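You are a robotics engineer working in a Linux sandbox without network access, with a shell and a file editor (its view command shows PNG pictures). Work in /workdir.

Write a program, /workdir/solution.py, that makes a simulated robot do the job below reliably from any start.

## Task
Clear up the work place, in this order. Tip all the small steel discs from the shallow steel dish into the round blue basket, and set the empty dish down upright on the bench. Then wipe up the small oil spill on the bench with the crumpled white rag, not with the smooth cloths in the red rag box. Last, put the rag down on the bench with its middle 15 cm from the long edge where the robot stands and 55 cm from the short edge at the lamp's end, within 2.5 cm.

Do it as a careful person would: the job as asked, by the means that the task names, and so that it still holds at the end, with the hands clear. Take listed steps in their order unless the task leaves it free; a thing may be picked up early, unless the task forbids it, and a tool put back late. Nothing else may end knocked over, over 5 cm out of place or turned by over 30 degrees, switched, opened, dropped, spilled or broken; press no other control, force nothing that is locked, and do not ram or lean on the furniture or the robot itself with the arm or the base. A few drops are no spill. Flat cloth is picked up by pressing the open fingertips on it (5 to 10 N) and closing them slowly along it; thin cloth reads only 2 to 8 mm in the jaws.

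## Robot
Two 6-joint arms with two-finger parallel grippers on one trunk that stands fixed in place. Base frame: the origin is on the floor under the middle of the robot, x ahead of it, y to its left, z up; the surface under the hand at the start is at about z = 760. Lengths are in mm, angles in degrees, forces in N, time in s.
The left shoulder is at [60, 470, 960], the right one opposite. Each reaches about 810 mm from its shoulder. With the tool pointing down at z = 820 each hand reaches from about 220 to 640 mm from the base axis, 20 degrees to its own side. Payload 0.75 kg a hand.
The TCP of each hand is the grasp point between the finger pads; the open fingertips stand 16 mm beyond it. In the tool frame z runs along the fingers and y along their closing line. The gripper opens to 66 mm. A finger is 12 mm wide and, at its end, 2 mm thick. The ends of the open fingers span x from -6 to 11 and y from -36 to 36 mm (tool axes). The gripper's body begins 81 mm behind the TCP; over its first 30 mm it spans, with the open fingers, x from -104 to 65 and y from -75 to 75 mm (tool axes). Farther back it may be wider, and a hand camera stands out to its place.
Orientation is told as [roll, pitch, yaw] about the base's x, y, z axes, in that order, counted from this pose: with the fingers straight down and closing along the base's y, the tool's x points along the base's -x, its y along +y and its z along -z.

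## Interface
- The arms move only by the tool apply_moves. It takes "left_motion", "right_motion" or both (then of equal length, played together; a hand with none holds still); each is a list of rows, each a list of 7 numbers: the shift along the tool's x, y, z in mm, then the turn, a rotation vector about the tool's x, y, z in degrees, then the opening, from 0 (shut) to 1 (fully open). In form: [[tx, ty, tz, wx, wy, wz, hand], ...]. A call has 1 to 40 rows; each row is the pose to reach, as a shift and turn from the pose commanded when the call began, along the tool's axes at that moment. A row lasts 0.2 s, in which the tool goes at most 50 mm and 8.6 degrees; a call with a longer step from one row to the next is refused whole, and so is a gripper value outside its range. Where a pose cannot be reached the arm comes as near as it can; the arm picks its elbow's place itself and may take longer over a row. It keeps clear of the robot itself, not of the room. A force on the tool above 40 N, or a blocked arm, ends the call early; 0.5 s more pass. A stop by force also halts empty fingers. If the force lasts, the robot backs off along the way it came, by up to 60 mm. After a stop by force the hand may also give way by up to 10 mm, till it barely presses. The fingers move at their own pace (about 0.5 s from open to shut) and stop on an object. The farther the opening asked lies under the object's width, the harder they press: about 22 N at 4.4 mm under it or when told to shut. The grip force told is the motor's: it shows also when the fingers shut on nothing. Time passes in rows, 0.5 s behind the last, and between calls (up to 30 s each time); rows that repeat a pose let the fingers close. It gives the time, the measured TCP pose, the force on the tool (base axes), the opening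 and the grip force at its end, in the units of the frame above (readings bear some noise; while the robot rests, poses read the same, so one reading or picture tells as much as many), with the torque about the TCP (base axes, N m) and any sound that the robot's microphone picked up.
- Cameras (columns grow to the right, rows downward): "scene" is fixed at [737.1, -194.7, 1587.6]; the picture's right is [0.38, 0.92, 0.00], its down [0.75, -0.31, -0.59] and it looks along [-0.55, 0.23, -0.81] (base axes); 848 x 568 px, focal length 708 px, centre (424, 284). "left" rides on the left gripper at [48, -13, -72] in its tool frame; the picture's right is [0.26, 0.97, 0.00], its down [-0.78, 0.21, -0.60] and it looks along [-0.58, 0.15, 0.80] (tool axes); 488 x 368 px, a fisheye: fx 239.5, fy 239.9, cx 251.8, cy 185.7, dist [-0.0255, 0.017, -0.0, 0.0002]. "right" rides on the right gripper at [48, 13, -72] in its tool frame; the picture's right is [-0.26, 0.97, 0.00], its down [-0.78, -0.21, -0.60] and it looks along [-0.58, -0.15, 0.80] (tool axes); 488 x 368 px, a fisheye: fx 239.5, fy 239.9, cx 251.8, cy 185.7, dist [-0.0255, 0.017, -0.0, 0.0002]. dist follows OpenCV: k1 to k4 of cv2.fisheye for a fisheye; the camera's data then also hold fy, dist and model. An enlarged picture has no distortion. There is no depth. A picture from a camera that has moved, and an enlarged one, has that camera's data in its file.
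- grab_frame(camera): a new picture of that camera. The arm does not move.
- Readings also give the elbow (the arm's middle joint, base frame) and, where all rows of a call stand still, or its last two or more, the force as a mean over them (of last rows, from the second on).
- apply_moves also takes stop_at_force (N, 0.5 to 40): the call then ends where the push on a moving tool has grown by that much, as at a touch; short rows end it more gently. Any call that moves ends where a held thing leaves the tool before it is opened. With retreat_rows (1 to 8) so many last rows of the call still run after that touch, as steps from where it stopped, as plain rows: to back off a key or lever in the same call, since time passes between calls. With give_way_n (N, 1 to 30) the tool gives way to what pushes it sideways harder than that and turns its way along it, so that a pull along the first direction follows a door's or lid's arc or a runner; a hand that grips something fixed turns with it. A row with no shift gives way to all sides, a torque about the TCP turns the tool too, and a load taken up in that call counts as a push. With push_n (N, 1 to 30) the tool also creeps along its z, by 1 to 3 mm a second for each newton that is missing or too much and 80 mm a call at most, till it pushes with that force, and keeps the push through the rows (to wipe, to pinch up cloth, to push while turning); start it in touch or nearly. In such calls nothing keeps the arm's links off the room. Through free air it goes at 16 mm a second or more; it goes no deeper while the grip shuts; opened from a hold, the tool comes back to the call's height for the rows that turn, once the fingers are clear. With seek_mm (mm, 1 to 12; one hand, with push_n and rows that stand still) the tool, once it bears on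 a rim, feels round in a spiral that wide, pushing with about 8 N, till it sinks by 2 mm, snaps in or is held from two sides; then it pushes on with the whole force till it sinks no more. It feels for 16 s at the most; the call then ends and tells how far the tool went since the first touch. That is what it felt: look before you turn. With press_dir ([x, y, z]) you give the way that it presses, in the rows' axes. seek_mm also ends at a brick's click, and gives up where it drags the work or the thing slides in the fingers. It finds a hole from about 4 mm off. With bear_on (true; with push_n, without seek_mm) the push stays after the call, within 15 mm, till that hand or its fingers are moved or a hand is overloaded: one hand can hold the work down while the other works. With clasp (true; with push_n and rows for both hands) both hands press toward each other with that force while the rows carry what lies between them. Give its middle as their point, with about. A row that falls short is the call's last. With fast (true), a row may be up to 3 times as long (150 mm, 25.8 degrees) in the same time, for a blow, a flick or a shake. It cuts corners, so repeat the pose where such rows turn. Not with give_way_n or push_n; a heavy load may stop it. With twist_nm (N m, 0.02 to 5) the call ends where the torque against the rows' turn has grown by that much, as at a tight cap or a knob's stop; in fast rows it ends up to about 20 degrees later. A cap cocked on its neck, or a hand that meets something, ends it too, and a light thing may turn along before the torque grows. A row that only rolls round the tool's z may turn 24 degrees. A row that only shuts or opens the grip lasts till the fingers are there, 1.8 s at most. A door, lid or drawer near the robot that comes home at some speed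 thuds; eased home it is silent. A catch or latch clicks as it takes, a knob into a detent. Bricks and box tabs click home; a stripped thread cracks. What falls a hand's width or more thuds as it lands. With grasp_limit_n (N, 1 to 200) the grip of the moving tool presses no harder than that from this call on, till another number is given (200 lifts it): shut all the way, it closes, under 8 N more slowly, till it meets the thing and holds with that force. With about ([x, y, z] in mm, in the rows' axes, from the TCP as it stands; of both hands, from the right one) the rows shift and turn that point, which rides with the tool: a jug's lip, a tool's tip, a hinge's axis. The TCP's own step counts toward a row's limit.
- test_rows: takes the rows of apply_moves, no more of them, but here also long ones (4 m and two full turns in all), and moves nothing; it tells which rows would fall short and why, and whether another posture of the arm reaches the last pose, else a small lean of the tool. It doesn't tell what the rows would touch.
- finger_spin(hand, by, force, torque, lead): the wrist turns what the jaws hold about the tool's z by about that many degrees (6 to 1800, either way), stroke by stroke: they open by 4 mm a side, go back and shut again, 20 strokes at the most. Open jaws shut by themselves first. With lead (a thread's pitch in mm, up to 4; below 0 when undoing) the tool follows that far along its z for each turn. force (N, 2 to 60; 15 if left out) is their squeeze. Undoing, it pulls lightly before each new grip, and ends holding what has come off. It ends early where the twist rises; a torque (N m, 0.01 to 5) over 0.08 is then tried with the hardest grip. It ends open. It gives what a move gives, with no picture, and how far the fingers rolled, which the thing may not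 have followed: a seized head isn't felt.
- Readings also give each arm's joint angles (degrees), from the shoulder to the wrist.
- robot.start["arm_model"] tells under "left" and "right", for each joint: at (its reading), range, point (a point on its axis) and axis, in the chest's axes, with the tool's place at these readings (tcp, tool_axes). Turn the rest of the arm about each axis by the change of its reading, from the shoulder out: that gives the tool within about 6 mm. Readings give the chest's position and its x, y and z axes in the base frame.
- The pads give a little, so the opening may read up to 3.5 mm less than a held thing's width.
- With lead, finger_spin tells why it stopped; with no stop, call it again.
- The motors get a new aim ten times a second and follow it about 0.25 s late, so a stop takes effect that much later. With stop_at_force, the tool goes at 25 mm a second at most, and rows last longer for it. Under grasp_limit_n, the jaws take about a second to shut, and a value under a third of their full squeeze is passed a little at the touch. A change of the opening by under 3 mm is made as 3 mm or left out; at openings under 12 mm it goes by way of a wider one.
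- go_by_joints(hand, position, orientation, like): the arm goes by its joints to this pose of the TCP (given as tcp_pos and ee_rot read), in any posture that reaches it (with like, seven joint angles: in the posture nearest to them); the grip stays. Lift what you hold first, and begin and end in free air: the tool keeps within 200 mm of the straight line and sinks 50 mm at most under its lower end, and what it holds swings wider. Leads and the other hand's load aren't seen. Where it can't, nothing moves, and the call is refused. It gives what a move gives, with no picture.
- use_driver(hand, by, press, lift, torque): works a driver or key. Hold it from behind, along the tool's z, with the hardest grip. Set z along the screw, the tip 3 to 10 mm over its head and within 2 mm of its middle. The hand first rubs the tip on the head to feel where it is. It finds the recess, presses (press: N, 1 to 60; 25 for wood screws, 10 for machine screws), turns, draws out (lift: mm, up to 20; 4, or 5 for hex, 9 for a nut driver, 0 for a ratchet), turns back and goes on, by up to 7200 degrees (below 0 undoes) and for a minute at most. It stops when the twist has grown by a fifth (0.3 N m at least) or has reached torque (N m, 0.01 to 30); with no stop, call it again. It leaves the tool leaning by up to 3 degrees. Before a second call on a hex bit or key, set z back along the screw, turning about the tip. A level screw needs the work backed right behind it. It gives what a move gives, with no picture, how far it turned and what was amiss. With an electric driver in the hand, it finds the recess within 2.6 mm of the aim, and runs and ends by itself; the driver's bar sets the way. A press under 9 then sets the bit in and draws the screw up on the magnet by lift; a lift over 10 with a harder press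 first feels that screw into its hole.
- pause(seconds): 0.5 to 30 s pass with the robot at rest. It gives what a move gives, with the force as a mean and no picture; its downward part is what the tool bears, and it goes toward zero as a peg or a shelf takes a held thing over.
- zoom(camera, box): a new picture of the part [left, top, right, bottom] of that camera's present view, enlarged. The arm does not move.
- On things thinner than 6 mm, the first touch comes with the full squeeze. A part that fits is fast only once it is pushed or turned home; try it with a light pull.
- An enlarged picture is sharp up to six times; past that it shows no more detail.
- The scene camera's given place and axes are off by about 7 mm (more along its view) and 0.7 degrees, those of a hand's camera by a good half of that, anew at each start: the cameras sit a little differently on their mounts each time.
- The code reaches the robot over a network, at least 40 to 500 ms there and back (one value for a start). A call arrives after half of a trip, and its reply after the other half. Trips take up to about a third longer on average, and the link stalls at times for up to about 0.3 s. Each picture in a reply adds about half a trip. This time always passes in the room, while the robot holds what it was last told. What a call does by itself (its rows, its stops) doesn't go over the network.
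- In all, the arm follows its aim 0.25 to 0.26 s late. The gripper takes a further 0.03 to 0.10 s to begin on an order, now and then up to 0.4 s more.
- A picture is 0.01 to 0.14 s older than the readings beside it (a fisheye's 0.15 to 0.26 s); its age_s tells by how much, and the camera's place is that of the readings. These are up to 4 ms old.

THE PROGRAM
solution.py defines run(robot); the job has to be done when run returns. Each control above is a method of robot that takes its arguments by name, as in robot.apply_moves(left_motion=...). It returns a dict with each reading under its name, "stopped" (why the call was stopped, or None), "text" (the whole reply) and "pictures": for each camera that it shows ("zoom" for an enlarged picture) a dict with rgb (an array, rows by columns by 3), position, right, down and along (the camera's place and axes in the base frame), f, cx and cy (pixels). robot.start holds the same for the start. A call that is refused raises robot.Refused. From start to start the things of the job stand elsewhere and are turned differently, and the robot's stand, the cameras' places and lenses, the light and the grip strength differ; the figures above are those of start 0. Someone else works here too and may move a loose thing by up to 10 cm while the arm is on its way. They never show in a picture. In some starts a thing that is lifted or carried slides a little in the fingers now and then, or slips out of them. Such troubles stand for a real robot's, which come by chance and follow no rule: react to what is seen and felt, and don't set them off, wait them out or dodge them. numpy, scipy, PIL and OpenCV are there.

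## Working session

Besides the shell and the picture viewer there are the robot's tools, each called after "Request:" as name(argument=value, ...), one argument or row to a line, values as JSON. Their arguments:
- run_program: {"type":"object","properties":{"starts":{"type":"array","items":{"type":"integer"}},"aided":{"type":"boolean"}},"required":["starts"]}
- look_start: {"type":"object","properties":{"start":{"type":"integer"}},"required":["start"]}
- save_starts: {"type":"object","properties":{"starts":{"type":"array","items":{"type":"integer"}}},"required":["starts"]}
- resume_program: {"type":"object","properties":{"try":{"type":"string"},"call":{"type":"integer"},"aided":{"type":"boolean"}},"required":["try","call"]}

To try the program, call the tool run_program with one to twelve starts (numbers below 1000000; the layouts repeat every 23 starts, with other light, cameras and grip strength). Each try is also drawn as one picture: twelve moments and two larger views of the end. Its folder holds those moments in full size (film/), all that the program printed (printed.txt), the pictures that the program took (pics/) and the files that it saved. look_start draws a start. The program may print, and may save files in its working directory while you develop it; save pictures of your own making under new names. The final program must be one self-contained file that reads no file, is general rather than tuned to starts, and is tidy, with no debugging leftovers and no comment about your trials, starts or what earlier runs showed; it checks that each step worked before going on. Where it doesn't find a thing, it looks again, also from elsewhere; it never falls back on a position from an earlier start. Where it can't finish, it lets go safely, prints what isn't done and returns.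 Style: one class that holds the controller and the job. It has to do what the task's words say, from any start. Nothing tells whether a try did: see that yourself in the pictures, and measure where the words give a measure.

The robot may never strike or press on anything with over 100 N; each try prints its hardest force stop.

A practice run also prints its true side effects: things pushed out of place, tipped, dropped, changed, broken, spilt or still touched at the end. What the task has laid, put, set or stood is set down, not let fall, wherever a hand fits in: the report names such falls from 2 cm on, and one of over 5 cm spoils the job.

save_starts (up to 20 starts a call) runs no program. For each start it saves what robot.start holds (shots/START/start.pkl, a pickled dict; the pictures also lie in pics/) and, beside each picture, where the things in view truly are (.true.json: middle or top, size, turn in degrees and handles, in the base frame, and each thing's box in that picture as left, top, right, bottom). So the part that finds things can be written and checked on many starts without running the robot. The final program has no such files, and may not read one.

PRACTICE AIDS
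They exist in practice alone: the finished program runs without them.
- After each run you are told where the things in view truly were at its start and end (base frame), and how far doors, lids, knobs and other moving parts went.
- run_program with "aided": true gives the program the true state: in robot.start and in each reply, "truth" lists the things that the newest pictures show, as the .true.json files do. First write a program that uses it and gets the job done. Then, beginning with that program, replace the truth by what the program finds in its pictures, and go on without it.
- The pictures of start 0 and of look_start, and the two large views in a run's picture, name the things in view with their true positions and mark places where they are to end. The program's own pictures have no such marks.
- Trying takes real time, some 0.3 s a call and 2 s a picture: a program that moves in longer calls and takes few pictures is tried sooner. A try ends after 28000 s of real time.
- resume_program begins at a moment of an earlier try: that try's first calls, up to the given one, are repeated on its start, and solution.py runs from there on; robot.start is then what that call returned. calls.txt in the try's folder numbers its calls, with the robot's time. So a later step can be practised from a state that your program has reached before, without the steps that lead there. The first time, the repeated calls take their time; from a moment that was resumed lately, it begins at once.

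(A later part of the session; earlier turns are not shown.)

Request:
run_program(
  starts=[2314,2316,28,7,20,30,95,111],
  aided=true,
)

```text
start 2314: the program ran to its end; ended at 352 s after 149 calls; force stops 0; side effects: sample dish is still touched; picture: runs/031_start2314/film.png
truly, at the start (base frame, mm): steel sample dish middle [338.0, 279.0, 772.0], turned -119.0 degrees; blue basket middle [445.0, 90.0, 793.0], turned -90.0 degrees; sample disc middle [332.0, 268.0, 765.0], turned -22.0 degrees; sample disc middle [350.0, 279.0, 765.0], turned -22.0 degrees; sample disc middle [332.0, 289.0, 765.0], turned -57.0 degrees; sample disc middle [322.0, 250.0, 765.0], turned -85.0 degrees; sample disc middle [351.0, 249.0, 765.0], turned -112.0 degrees; sample disc middle [369.0, 270.0, 765.0], turned -73.0 degrees; sample disc middle [365.0, 298.0, 765.0], turned -70.0 degrees; sample disc middle [340.0, 311.0, 765.0], turned -113.0 degrees; sample disc middle [314.0, 301.0, 765.0], turned -113.0 degrees; sample disc middle [306.0, 273.0, 765.0], turned 1.0 degrees; green bench top top [635.0, -600.0, 760.0], turned -90.0 degrees; white rag middle [313.0, -147.0, 768.0], its own corners [[227.0, -169.0, 760.0], [348.0, -232.0, 760.0], [387.0, -119.0, 764.0], [282.0, -55.0, 760.0]], 76% lying open; dimmer dial middle [557.0, 186.0, 797.0], turned to 0.0 degrees (shut 0.0, open 270.0); lamp dimmer middle [582.0, 294.0, 794.0], turned -5.0 degrees
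truly, at the end (base frame, mm): steel sample dish middle [318.0, 224.0, 774.0], turned -112.0 degrees; blue basket middle [445.0, 90.0, 793.0], turned -90.0 degrees; sample disc middle [315.0, 200.0, 769.0], turned -17.0 degrees; sample disc middle [338.0, 220.0, 768.0], turned -33.0 degrees; sample disc middle [313.0, 235.0, 767.0], turned -28.0 degrees; sample disc middle [324.0, 225.0, 769.0], turned 13.0 degrees; sample disc middle [295.0, 243.0, 768.0], turned -122.0 degrees; sample disc middle [328.0, 250.0, 768.0], turned -11.0 degrees; sample disc middle [334.0, 250.0, 766.0], turned -66.0 degrees; sample disc middle [309.0, 256.0, 766.0], turned -137.0 degrees; sample disc middle [290.0, 243.0, 766.0], turned -100.0 degrees; sample disc middle [303.0, 222.0, 769.0], turned -165.0 degrees; green bench top top [635.0, -600.0, 760.0], turned -90.0 degrees; white rag middle [313.0, -147.0, 768.0], its own corners [[227.0, -169.0, 760.0], [348.0, -232.0, 760.0], [387.0, -119.0, 764.0], [282.0, -55.0, 760.0]], 76% lying open; lamp dimmer middle [582.0, 294.0, 794.0], turned -5.0 degrees; steel disc middle [316.0, -327.0, 764.0], turned -14.0 degrees
truly, parts that move: dimmer dial turns from 0 (shut) to 270 (open) degrees: 0 at the start, 0 to 0 on the way, 0 at the end
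cycles 11 real 1073
(1, 'stopped in row 5 (left hand): the held thing left the tool; ', (([ -6.1,  -7.3, 105.3]), 0, 10, 0.0))
(10, 'stopped in row 6 (left hand): the held thing left the tool; ', (([  1.4,  13.3, 105.7]), 0, 10, 0.0))
(13, 'stopped in row 12 (left hand): the held thing left the tool;', (([  1.9, -15.7, 131.5]), 0, 10, 0.0))

start 2316: the program ran to its end; ended at 360 s after 135 calls; force stops 0; side effects: sample dish is still touched; sample dish was dropped, not set down; picture: runs/031_start2316/film.png
truly, at the start (base frame, mm): steel sample dish middle [271.0, 137.0, 772.0], turned 175.0 degrees; blue basket middle [445.0, 40.0, 793.0], turned -90.0 degrees; sample disc middle [259.0, 138.0, 765.0], turned -88.0 degrees; sample disc middle [276.0, 126.0, 765.0], turned -88.0 degrees; sample disc middle [278.0, 147.0, 765.0], turned -123.0 degrees; sample disc middle [238.0, 140.0, 765.0], turned -150.0 degrees; sample disc middle [249.0, 113.0, 765.0], turned -178.0 degrees; sample disc middle [276.0, 105.0, 765.0], turned -139.0 degrees; sample disc middle [299.0, 120.0, 765.0], turned -136.0 degrees; sample disc middle [301.0, 149.0, 765.0], turned -179.0 degrees; sample disc middle [281.0, 168.0, 765.0], turned -179.0 degrees; sample disc middle [253.0, 164.0, 765.0], turned -65.0 degrees; green bench top top [635.0, -650.0, 760.0], turned -90.0 degrees; white rag middle [313.0, -197.0, 768.0], its own corners [[227.0, -219.0, 760.0], [348.0, -282.0, 760.0], [387.0, -169.0, 764.0], [282.0, -105.0, 760.0]], 76% lying open; dimmer dial middle [557.0, 136.0, 797.0], turned to 0.0 degrees (shut 0.0, open 270.0); lamp dimmer middle [582.0, 244.0, 794.0], turned -5.0 degrees
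truly, at the end (base frame, mm): steel sample dish middle [310.0, 86.0, 774.0], turned -144.0 degrees; blue basket middle [445.0, 40.0, 793.0], turned -90.0 degrees; sample disc middle [311.0, 72.0, 768.0], turned -20.0 degrees; sample disc middle [324.0, 87.0, 767.0], turned -66.0 degrees; sample disc middle [309.0, 100.0, 766.0], turned -76.0 degrees; sample disc middle [330.0, 66.0, 769.0], turned 26.0 degrees; sample disc middle [327.0, 60.0, 768.0], turned -96.0 degrees; sample disc middle [341.0, 74.0, 767.0], turned -89.0 degrees; sample disc middle [343.0, 94.0, 766.0], turned -79.0 degrees; sample disc middle [328.0, 107.0, 766.0], turned -141.0 degrees; sample disc middle [313.0, 120.0, 765.0], turned 159.0 degrees; sample disc middle [296.0, 86.0, 767.0], turned -37.0 degrees; white rag middle [313.0, -197.0, 768.0], its own corners [[227.0, -219.0, 760.0], [348.0, -282.0, 760.0], [387.0, -169.0, 764.0], [282.0, -105.0, 760.0]], 76% lying open; dimmer dial middle [557.0, 136.0, 797.0], turned to 0.0 degrees (shut 0.0, open 270.0); lamp dimmer middle [582.0, 244.0, 794.0], turned -5.0 degrees; steel disc middle [316.0, -377.0, 764.0], turned -14.0 degrees
truly, parts that move: dimmer dial turns from 0 (shut) to 270 (open) degrees: 0 at the start, 0 to 0 on the way, 0 at the end
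cycles 13 real 1240
(10, 'stopped in row 14 (left hand): the held thing left the tool;', (([-26.3, -16.2, 123.7]), 0, 10, 0.0))

start 28: the program ran to its end; ended at 296 s after 142 calls; force stops 0; side effects: sample dish is still touched; picture: runs/031_start28/film.png
truly, at the start (base frame, mm): steel sample dish middle [319.0, 213.0, 772.0], turned 59.0 degrees; blue basket middle [445.0, 40.0, 793.0], turned -90.0 degrees; sample disc middle [325.0, 223.0, 765.0], turned 155.0 degrees; sample disc middle [307.0, 213.0, 765.0], turned 156.0 degrees; sample disc middle [325.0, 202.0, 765.0], turned 121.0 degrees; sample disc middle [336.0, 241.0, 765.0], turned 93.0 degrees; sample disc middle [308.0, 244.0, 765.0], turned 65.0 degrees; sample disc middle [288.0, 223.0, 765.0], turned 105.0 degrees; sample disc middle [292.0, 195.0, 765.0], turned 108.0 degrees; sample disc middle [316.0, 181.0, 765.0], turned 64.0 degrees; sample disc middle [342.0, 190.0, 765.0], turned 65.0 degrees; sample disc middle [351.0, 217.0, 765.0], turned 179.0 degrees; white rag middle [313.0, -197.0, 768.0], its own corners [[227.0, -219.0, 760.0], [348.0, -282.0, 760.0], [387.0, -169.0, 764.0], [282.0, -105.0, 760.0]], 76% lying open; dimmer dial middle [557.0, 136.0, 797.0], turned to 0.0 degrees (shut 0.0, open 270.0); lamp dimmer middle [582.0, 244.0, 794.0], turned -5.0 degrees; passed disc middle [450.0, -310.0, 770.0], turned -61.0 degrees
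truly, at the end (base frame, mm): steel sample dish middle [320.0, 182.0, 774.0], turned 63.0 degrees; blue basket middle [445.0, 40.0, 793.0], turned -90.0 degrees; sample disc middle [333.0, 189.0, 766.0], turned 146.0 degrees; sample disc middle [307.0, 168.0, 768.0], turned -173.0 degrees; sample disc middle [326.0, 171.0, 768.0], turned 150.0 degrees; sample disc middle [353.0, 191.0, 766.0], turned 42.0 degrees; sample disc middle [342.0, 207.0, 765.0], turned 3.0 degrees; sample disc middle [313.0, 189.0, 767.0], turned -174.0 degrees; sample disc middle [321.0, 156.0, 770.0], turned 85.0 degrees; sample disc middle [345.0, 166.0, 769.0], turned 46.0 degrees; sample disc middle [340.0, 155.0, 768.0], turned 42.0 degrees; sample disc middle [353.0, 171.0, 767.0], turned 146.0 degrees; white rag middle [313.0, -197.0, 768.0], its own corners [[227.0, -219.0, 760.0], [348.0, -282.0, 760.0], [387.0, -169.0, 764.0], [282.0, -105.0, 760.0]], 76% lying open; lamp dimmer middle [582.0, 244.0, 794.0], turned -5.0 degrees; steel disc middle [316.0, -377.0, 764.0], turned -14.0 degrees; steel disc middle [320.0, -369.0, 761.0], turned -67.0 degrees
truly, parts that move: dimmer dial turns from 0 (shut) to 270 (open) degrees: 0 at the start, 0 to 0 on the way, 0 at the end
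cycles 12 real 1023
(2, 'stopped in row 12 (left hand): the held thing left the tool;', (([  1.4, -20. , 131. ]), 0, 10, 0.0))
(7, 'stopped in row 6 (left hand): the held thing left the tool; ', (([  5.9,  16.1, 102. ]), 0, 10, 0.0))

start 7: the program ran to its end; ended at 367 s after 142 calls; force stops 0; side effects: sample dish is still touched; picture: runs/031_start7/film.png
truly, at the start (base frame, mm): steel sample dish middle [265.0, 200.0, 772.0], turned 116.0 degrees; blue basket middle [445.0, 40.0, 793.0], turned -90.0 degrees; sample disc middle [260.0, 211.0, 765.0], turned -147.0 degrees; sample disc middle [258.0, 190.0, 765.0], turned -147.0 degrees; sample disc middle [277.0, 199.0, 765.0], turned 178.0 degrees; sample disc middle [250.0, 229.0, 765.0], turned 151.0 degrees; sample disc middle [233.0, 207.0, 765.0], turned 123.0 degrees; sample disc middle [240.0, 179.0, 765.0], turned 162.0 degrees; sample disc middle [265.0, 167.0, 765.0], turned 165.0 degrees; sample disc middle [291.0, 180.0, 765.0], turned 122.0 degrees; sample disc middle [297.0, 208.0, 765.0], turned 122.0 degrees; sample disc middle [279.0, 230.0, 765.0], turned -124.0 degrees; white rag middle [313.0, -197.0, 768.0], its own corners [[227.0, -219.0, 760.0], [349.0, -282.0, 760.0], [387.0, -168.0, 764.0], [282.0, -105.0, 760.0]], 76% lying open; dimmer dial middle [557.0, 136.0, 797.0], turned to 0.0 degrees (shut 0.0, open 270.0); small red box middle [594.0, -72.0, 798.0], turned -98.0 degrees; passed disc middle [451.0, -310.0, 770.0], turned -61.0 degrees
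truly, at the end (base frame, mm): steel sample dish middle [308.0, 124.0, 774.0], turned 165.0 degrees; blue basket middle [441.0, 35.0, 793.0], turned -99.0 degrees; sample disc middle [315.0, 112.0, 768.0], turned -67.0 degrees; sample disc middle [330.0, 98.0, 768.0], turned -106.0 degrees; sample disc middle [321.0, 131.0, 767.0], turned -151.0 degrees; sample disc middle [310.0, 91.0, 769.0], turned -27.0 degrees; sample disc middle [338.0, 106.0, 771.0], turned 102.0 degrees; sample disc middle [331.0, 99.0, 769.0], turned 173.0 degrees; sample disc middle [342.0, 117.0, 768.0], turned 177.0 degrees; sample disc middle [340.0, 134.0, 766.0], turned 171.0 degrees; sample disc middle [329.0, 150.0, 765.0], turned -150.0 degrees; white rag middle [313.0, -197.0, 768.0], its own corners [[227.0, -219.0, 760.0], [349.0, -282.0, 760.0], [387.0, -168.0, 764.0], [282.0, -105.0, 760.0]], 76% lying open; dimmer dial middle [557.0, 136.0, 797.0], turned to 0.0 degrees (shut 0.0, open 270.0); lamp dimmer middle [582.0, 244.0, 794.0], turned -4.0 degrees; steel disc middle [317.0, -377.0, 764.0], turned -14.0 degrees; steel disc middle [336.0, -377.0, 764.0], turned 27.0 degrees
truly, parts that move: dimmer dial turns from 0 (shut) to 270 (open) degrees: 0 at the start, 0 to 0 on the way, 0 at the end
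cycles 12 real 1316
(5, 'stopped in row 6 (left hand): the held thing left the tool; ', (([ -0.3,   8.1, 108.6]), 0, 10, 0.0))
(6, 'stopped in row 14 (left hand): the held thing left the tool;', (([-24.9,  -8.6, 122.2]), 0, 10, 0.0))

start 20: the program ran to its end; ended at 335 s after 134 calls; force stops 0; side effects: sample dish is still touched; picture: runs/031_start20/film.png
truly, at the start (base frame, mm): steel sample dish middle [249.0, 193.0, 772.0], turned 162.0 degrees; blue basket middle [445.0, 90.0, 793.0], turned -90.0 degrees; sample disc middle [237.0, 197.0, 765.0], turned -101.0 degrees; sample disc middle [252.0, 181.0, 765.0], turned -101.0 degrees; sample disc middle [258.0, 201.0, 765.0], turned -136.0 degrees; sample disc middle [218.0, 203.0, 765.0], turned -164.0 degrees; sample disc middle [222.0, 175.0, 765.0], turned 168.0 degrees; sample disc middle [246.0, 160.0, 765.0], turned -152.0 degrees; sample disc middle [273.0, 170.0, 765.0], turned -149.0 degrees; sample disc middle [281.0, 197.0, 765.0], turned 167.0 degrees; sample disc middle [266.0, 221.0, 765.0], turned 168.0 degrees; sample disc middle [238.0, 223.0, 765.0], turned -78.0 degrees; green bench top top [635.0, -600.0, 760.0], turned -90.0 degrees; white rag middle [313.0, -147.0, 768.0], its own corners [[227.0, -169.0, 760.0], [348.0, -232.0, 760.0], [387.0, -119.0, 764.0], [282.0, -55.0, 760.0]], 76% lying open; dimmer dial middle [557.0, 186.0, 797.0], turned to 0.0 degrees (shut 0.0, open 270.0); lamp dimmer middle [582.0, 294.0, 794.0], turned -5.0 degrees
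truly, at the end (base frame, mm): steel sample dish middle [233.0, 197.0, 773.0], turned 161.0 degrees; blue basket middle [445.0, 90.0, 793.0], turned -90.0 degrees; sample disc middle [218.0, 202.0, 767.0], turned -124.0 degrees; sample disc middle [227.0, 185.0, 767.0], turned -121.0 degrees; sample disc middle [246.0, 189.0, 767.0], turned 170.0 degrees; sample disc middle [203.0, 179.0, 768.0], turned -129.0 degrees; sample disc middle [217.0, 167.0, 770.0], turned -176.0 degrees; sample disc middle [218.0, 166.0, 768.0], turned -148.0 degrees; sample disc middle [238.0, 164.0, 768.0], turned -153.0 degrees; sample disc middle [236.0, 163.0, 769.0], turned 164.0 degrees; sample disc middle [257.0, 172.0, 767.0], turned 120.0 degrees; sample disc middle [266.0, 190.0, 766.0], turned -155.0 degrees; white rag middle [313.0, -147.0, 768.0], its own corners [[227.0, -169.0, 760.0], [348.0, -232.0, 760.0], [387.0, -119.0, 764.0], [282.0, -55.0, 760.0]], 76% lying open; steel disc middle [316.0, -327.0, 764.0], turned -14.0 degrees; steel disc middle [313.0, -340.0, 763.0], turned -11.0 degrees; steel disc middle [295.0, -351.0, 763.0], turned -57.0 degrees
truly, parts that move: dimmer dial turns from 0 (shut) to 270 (open) degrees: 0 at the start, 0 to 0 on the way, 0 at the end
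cycles 13 real 1141
(6, 'stopped in row 7 (left hand): the held thing left the tool; ', (([ 18.5,   4. , 116.3]), 0, 10, 0.0))

start 30: the program ran to its end; ended at 355 s after 134 calls; force stops 0; side effects: sample dish is still touched; picture: runs/031_start30/film.png
truly, at the start (base frame, mm): steel sample dish middle [265.0, 200.0, 772.0], turned 116.0 degrees; blue basket middle [445.0, 40.0, 793.0], turned -90.0 degrees; sample disc middle [260.0, 211.0, 765.0], turned -147.0 degrees; sample disc middle [258.0, 190.0, 765.0], turned -147.0 degrees; sample disc middle [277.0, 199.0, 765.0], turned 178.0 degrees; sample disc middle [251.0, 229.0, 765.0], turned 151.0 degrees; sample disc middle [233.0, 207.0, 765.0], turned 123.0 degrees; sample disc middle [240.0, 179.0, 765.0], turned 162.0 degrees; sample disc middle [265.0, 167.0, 765.0], turned 165.0 degrees; sample disc middle [291.0, 180.0, 765.0], turned 122.0 degrees; sample disc middle [297.0, 208.0, 765.0], turned 122.0 degrees; sample disc middle [279.0, 229.0, 765.0], turned -124.0 degrees; white rag middle [313.0, -197.0, 768.0], its own corners [[227.0, -219.0, 760.0], [348.0, -282.0, 760.0], [387.0, -169.0, 764.0], [282.0, -105.0, 760.0]], 76% lying open; lamp dimmer middle [582.0, 244.0, 794.0], turned -5.0 degrees; dimmer dial middle [557.0, 136.0, 797.0], turned to 0.0 degrees (shut 0.0, open 270.0); small red box middle [594.0, -72.0, 798.0], turned -98.0 degrees
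truly, at the end (base frame, mm): steel sample dish middle [254.0, 205.0, 774.0], turned 110.0 degrees; blue basket middle [445.0, 40.0, 793.0], turned -90.0 degrees; sample disc middle [264.0, 228.0, 766.0], turned -172.0 degrees; sample disc middle [261.0, 201.0, 768.0], turned 162.0 degrees; sample disc middle [264.0, 203.0, 767.0], turned 135.0 degrees; sample disc middle [248.0, 217.0, 767.0], turned 168.0 degrees; sample disc middle [239.0, 198.0, 768.0], turned 123.0 degrees; sample disc middle [240.0, 178.0, 768.0], turned -146.0 degrees; sample disc middle [260.0, 175.0, 769.0], turned 115.0 degrees; sample disc middle [277.0, 182.0, 767.0], turned 67.0 degrees; sample disc middle [284.0, 200.0, 766.0], turned 92.0 degrees; sample disc middle [282.0, 220.0, 765.0], turned -171.0 degrees; white rag middle [313.0, -197.0, 768.0], its own corners [[227.0, -219.0, 760.0], [348.0, -282.0, 760.0], [387.0, -169.0, 764.0], [282.0, -105.0, 760.0]], 76% lying open; steel disc middle [316.0, -377.0, 764.0], turned -14.0 degrees; steel disc middle [336.0, -377.0, 764.0], turned 27.0 degrees; steel disc middle [320.0, -369.0, 761.0], turned -67.0 degrees
truly, parts that move: dimmer dial turns from 0 (shut) to 270 (open) degrees: 0 at the start, 0 to 0 on the way, 0 at the end
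cycles 13 real 1161
(13, 'stopped in row 5 (left hand): the held thing left the tool; ', (([ -6.1,  -9.6, 104.3]), 0, 10, 0.0))

start 95: the program ran to its end; ended at 316 s after 162 calls; force stops 0; side effects: sample dish is still touched; picture: runs/031_start95/film.png
truly, at the start (base frame, mm): steel sample dish middle [261.0, 132.0, 772.0], turned 130.0 degrees; blue basket middle [445.0, 40.0, 793.0], turned -90.0 degrees; sample disc middle [253.0, 141.0, 765.0], turned -133.0 degrees; sample disc middle [257.0, 120.0, 765.0], turned -133.0 degrees; sample disc middle [273.0, 134.0, 765.0], turned -168.0 degrees; sample disc middle [240.0, 157.0, 765.0], turned 165.0 degrees; sample disc middle [228.0, 131.0, 765.0], turned 137.0 degrees; sample disc middle [241.0, 106.0, 765.0], turned 177.0 degrees; sample disc middle [269.0, 100.0, 765.0], turned 180.0 degrees; sample disc middle [291.0, 119.0, 765.0], turned 136.0 degrees; sample disc middle [290.0, 147.0, 765.0], turned 136.0 degrees; sample disc middle [267.0, 164.0, 765.0], turned -110.0 degrees; white rag middle [313.0, -197.0, 768.0], its own corners [[227.0, -219.0, 760.0], [349.0, -282.0, 760.0], [387.0, -168.0, 764.0], [282.0, -105.0, 760.0]], 76% lying open; dimmer dial middle [557.0, 136.0, 797.0], turned to 0.0 degrees (shut 0.0, open 270.0); lamp dimmer middle [582.0, 244.0, 794.0], turned -4.0 degrees; passed disc middle [451.0, -310.0, 770.0], turned -61.0 degrees
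truly, at the end (base frame, mm): steel sample dish middle [277.0, 159.0, 774.0], turned 125.0 degrees; blue basket middle [445.0, 40.0, 793.0], turned -90.0 degrees; sample disc middle [289.0, 150.0, 769.0], turned -159.0 degrees; sample disc middle [288.0, 150.0, 767.0], turned -112.0 degrees; sample disc middle [311.0, 165.0, 766.0], turned 128.0 degrees; sample disc middle [291.0, 170.0, 766.0], turned 128.0 degrees; sample disc middle [266.0, 144.0, 768.0], turned -137.0 degrees; sample disc middle [294.0, 130.0, 770.0], turned -165.0 degrees; sample disc middle [275.0, 126.0, 769.0], turned 163.0 degrees; sample disc middle [295.0, 130.0, 768.0], turned 69.0 degrees; sample disc middle [308.0, 144.0, 769.0], turned -175.0 degrees; sample disc middle [308.0, 145.0, 767.0], turned -96.0 degrees; white rag middle [313.0, -197.0, 768.0], its own corners [[227.0, -219.0, 760.0], [349.0, -282.0, 760.0], [387.0, -168.0, 764.0], [282.0, -105.0, 760.0]], 76% lying open; dimmer dial middle [557.0, 136.0, 797.0], turned to 0.0 degrees (shut 0.0, open 270.0); lamp dimmer middle [582.0, 244.0, 794.0], turned -4.0 degrees; steel disc middle [317.0, -377.0, 764.0], turned -14.0 degrees
truly, parts that move: dimmer dial turns from 0 (shut) to 270 (open) degrees: 0 at the start, 0 to 0 on the way, 0 at the end
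cycles 9 real 1034
(2, 'stopped in row 18 (left hand): the held thing left the tool;', (([-17.1,  11.3, 109.3]), 0, 10, 0.0))
(3, 'stopped in row 6 (left hand): the held thing left the tool; ', (([  4.8,  12.1, 103.8]), 0, 10, 0.0))
(6, 'stopped in row 6 (left hand): the held thing left the tool; ', (([  6.4,   6.8, 108.5]), 0, 10, 0.0))
(8, 'stopped in row 12 (left hand): the held thing left the tool;', (([  7.6,  19.8, 132.2]), 0, 10, 0.0))
(9, 'stopped in row 9 (left hand): the held thing left the tool; ', (([  6.9,  49. , 106.5]), 0, 10, 0.0))

start 111: the program ran to its end; ended at 346 s after 145 calls; force stops 0; side effects: sample dish is still touched; picture: runs/031_start111/film.png
truly, at the start (base frame, mm): steel sample dish middle [297.0, 133.0, 772.0], turned -2.0 degrees; blue basket middle [495.0, 90.0, 793.0], turned -90.0 degrees; sample disc middle [309.0, 133.0, 765.0], turned 95.0 degrees; sample disc middle [291.0, 144.0, 765.0], turned 95.0 degrees; sample disc middle [291.0, 123.0, 765.0], turned 60.0 degrees; sample disc middle [330.0, 132.0, 765.0], turned 32.0 degrees; sample disc middle [318.0, 158.0, 765.0], turned 5.0 degrees; sample disc middle [291.0, 165.0, 765.0], turned 44.0 degrees; sample disc middle [268.0, 148.0, 765.0], turned 47.0 degrees; sample disc middle [267.0, 120.0, 765.0], turned 4.0 degrees; sample disc middle [289.0, 101.0, 765.0], turned 4.0 degrees; sample disc middle [316.0, 107.0, 765.0], turned 118.0 degrees; green bench top top [685.0, -600.0, 760.0], turned -90.0 degrees; white rag middle [363.0, -147.0, 768.0], its own corners [[277.0, -169.0, 760.0], [399.0, -232.0, 760.0], [437.0, -118.0, 764.0], [332.0, -55.0, 760.0]], 76% lying open; steel disc middle [370.0, -319.0, 761.0], turned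 -67.0 degrees; steel disc middle [367.0, -327.0, 764.0], turned -14.0 degrees
truly, at the end (base frame, mm): steel sample dish middle [286.0, 178.0, 773.0], turned -36.0 degrees; blue basket middle [495.0, 90.0, 793.0], turned -90.0 degrees; sample disc middle [297.0, 170.0, 767.0], turned 39.0 degrees; sample disc middle [302.0, 169.0, 768.0], turned 18.0 degrees; sample disc middle [278.0, 166.0, 767.0], turned -2.0 degrees; sample disc middle [316.0, 163.0, 766.0], turned -79.0 degrees; sample disc middle [304.0, 149.0, 769.0], turned -69.0 degrees; sample disc middle [266.0, 151.0, 770.0], turned -24.0 degrees; sample disc middle [284.0, 144.0, 769.0], turned 5.0 degrees; sample disc middle [264.0, 152.0, 768.0], turned -14.0 degrees; sample disc middle [283.0, 145.0, 768.0], turned 64.0 degrees; green bench top top [685.0, -600.0, 760.0], turned -90.0 degrees; white rag middle [363.0, -147.0, 768.0], its own corners [[277.0, -169.0, 760.0], [399.0, -232.0, 760.0], [437.0, -118.0, 764.0], [332.0, -55.0, 760.0]], 76% lying open; steel disc middle [345.0, -351.0, 763.0], turned -57.0 degrees; steel disc middle [353.0, -334.0, 761.0], turned -59.0 degrees; steel disc middle [367.0, -327.0, 764.0], turned -14.0 degrees
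truly, parts that move: dimmer dial turns from 0 (shut) to 270 (open) degrees: 0 at the start, 0 to 0 on the way, 0 at the end
cycles 12 real 1164
(0, 'stopped in row 7 (left hand): the held thing left the tool; ', (([  4.7,  32.1, 100.2]), 0, 10, 0.0))
(11, 'stopped in row 7 (left hand): the held thing left the tool; ', (([ 18.4,   2.1, 114.5]), 0, 10, 1.0))
```

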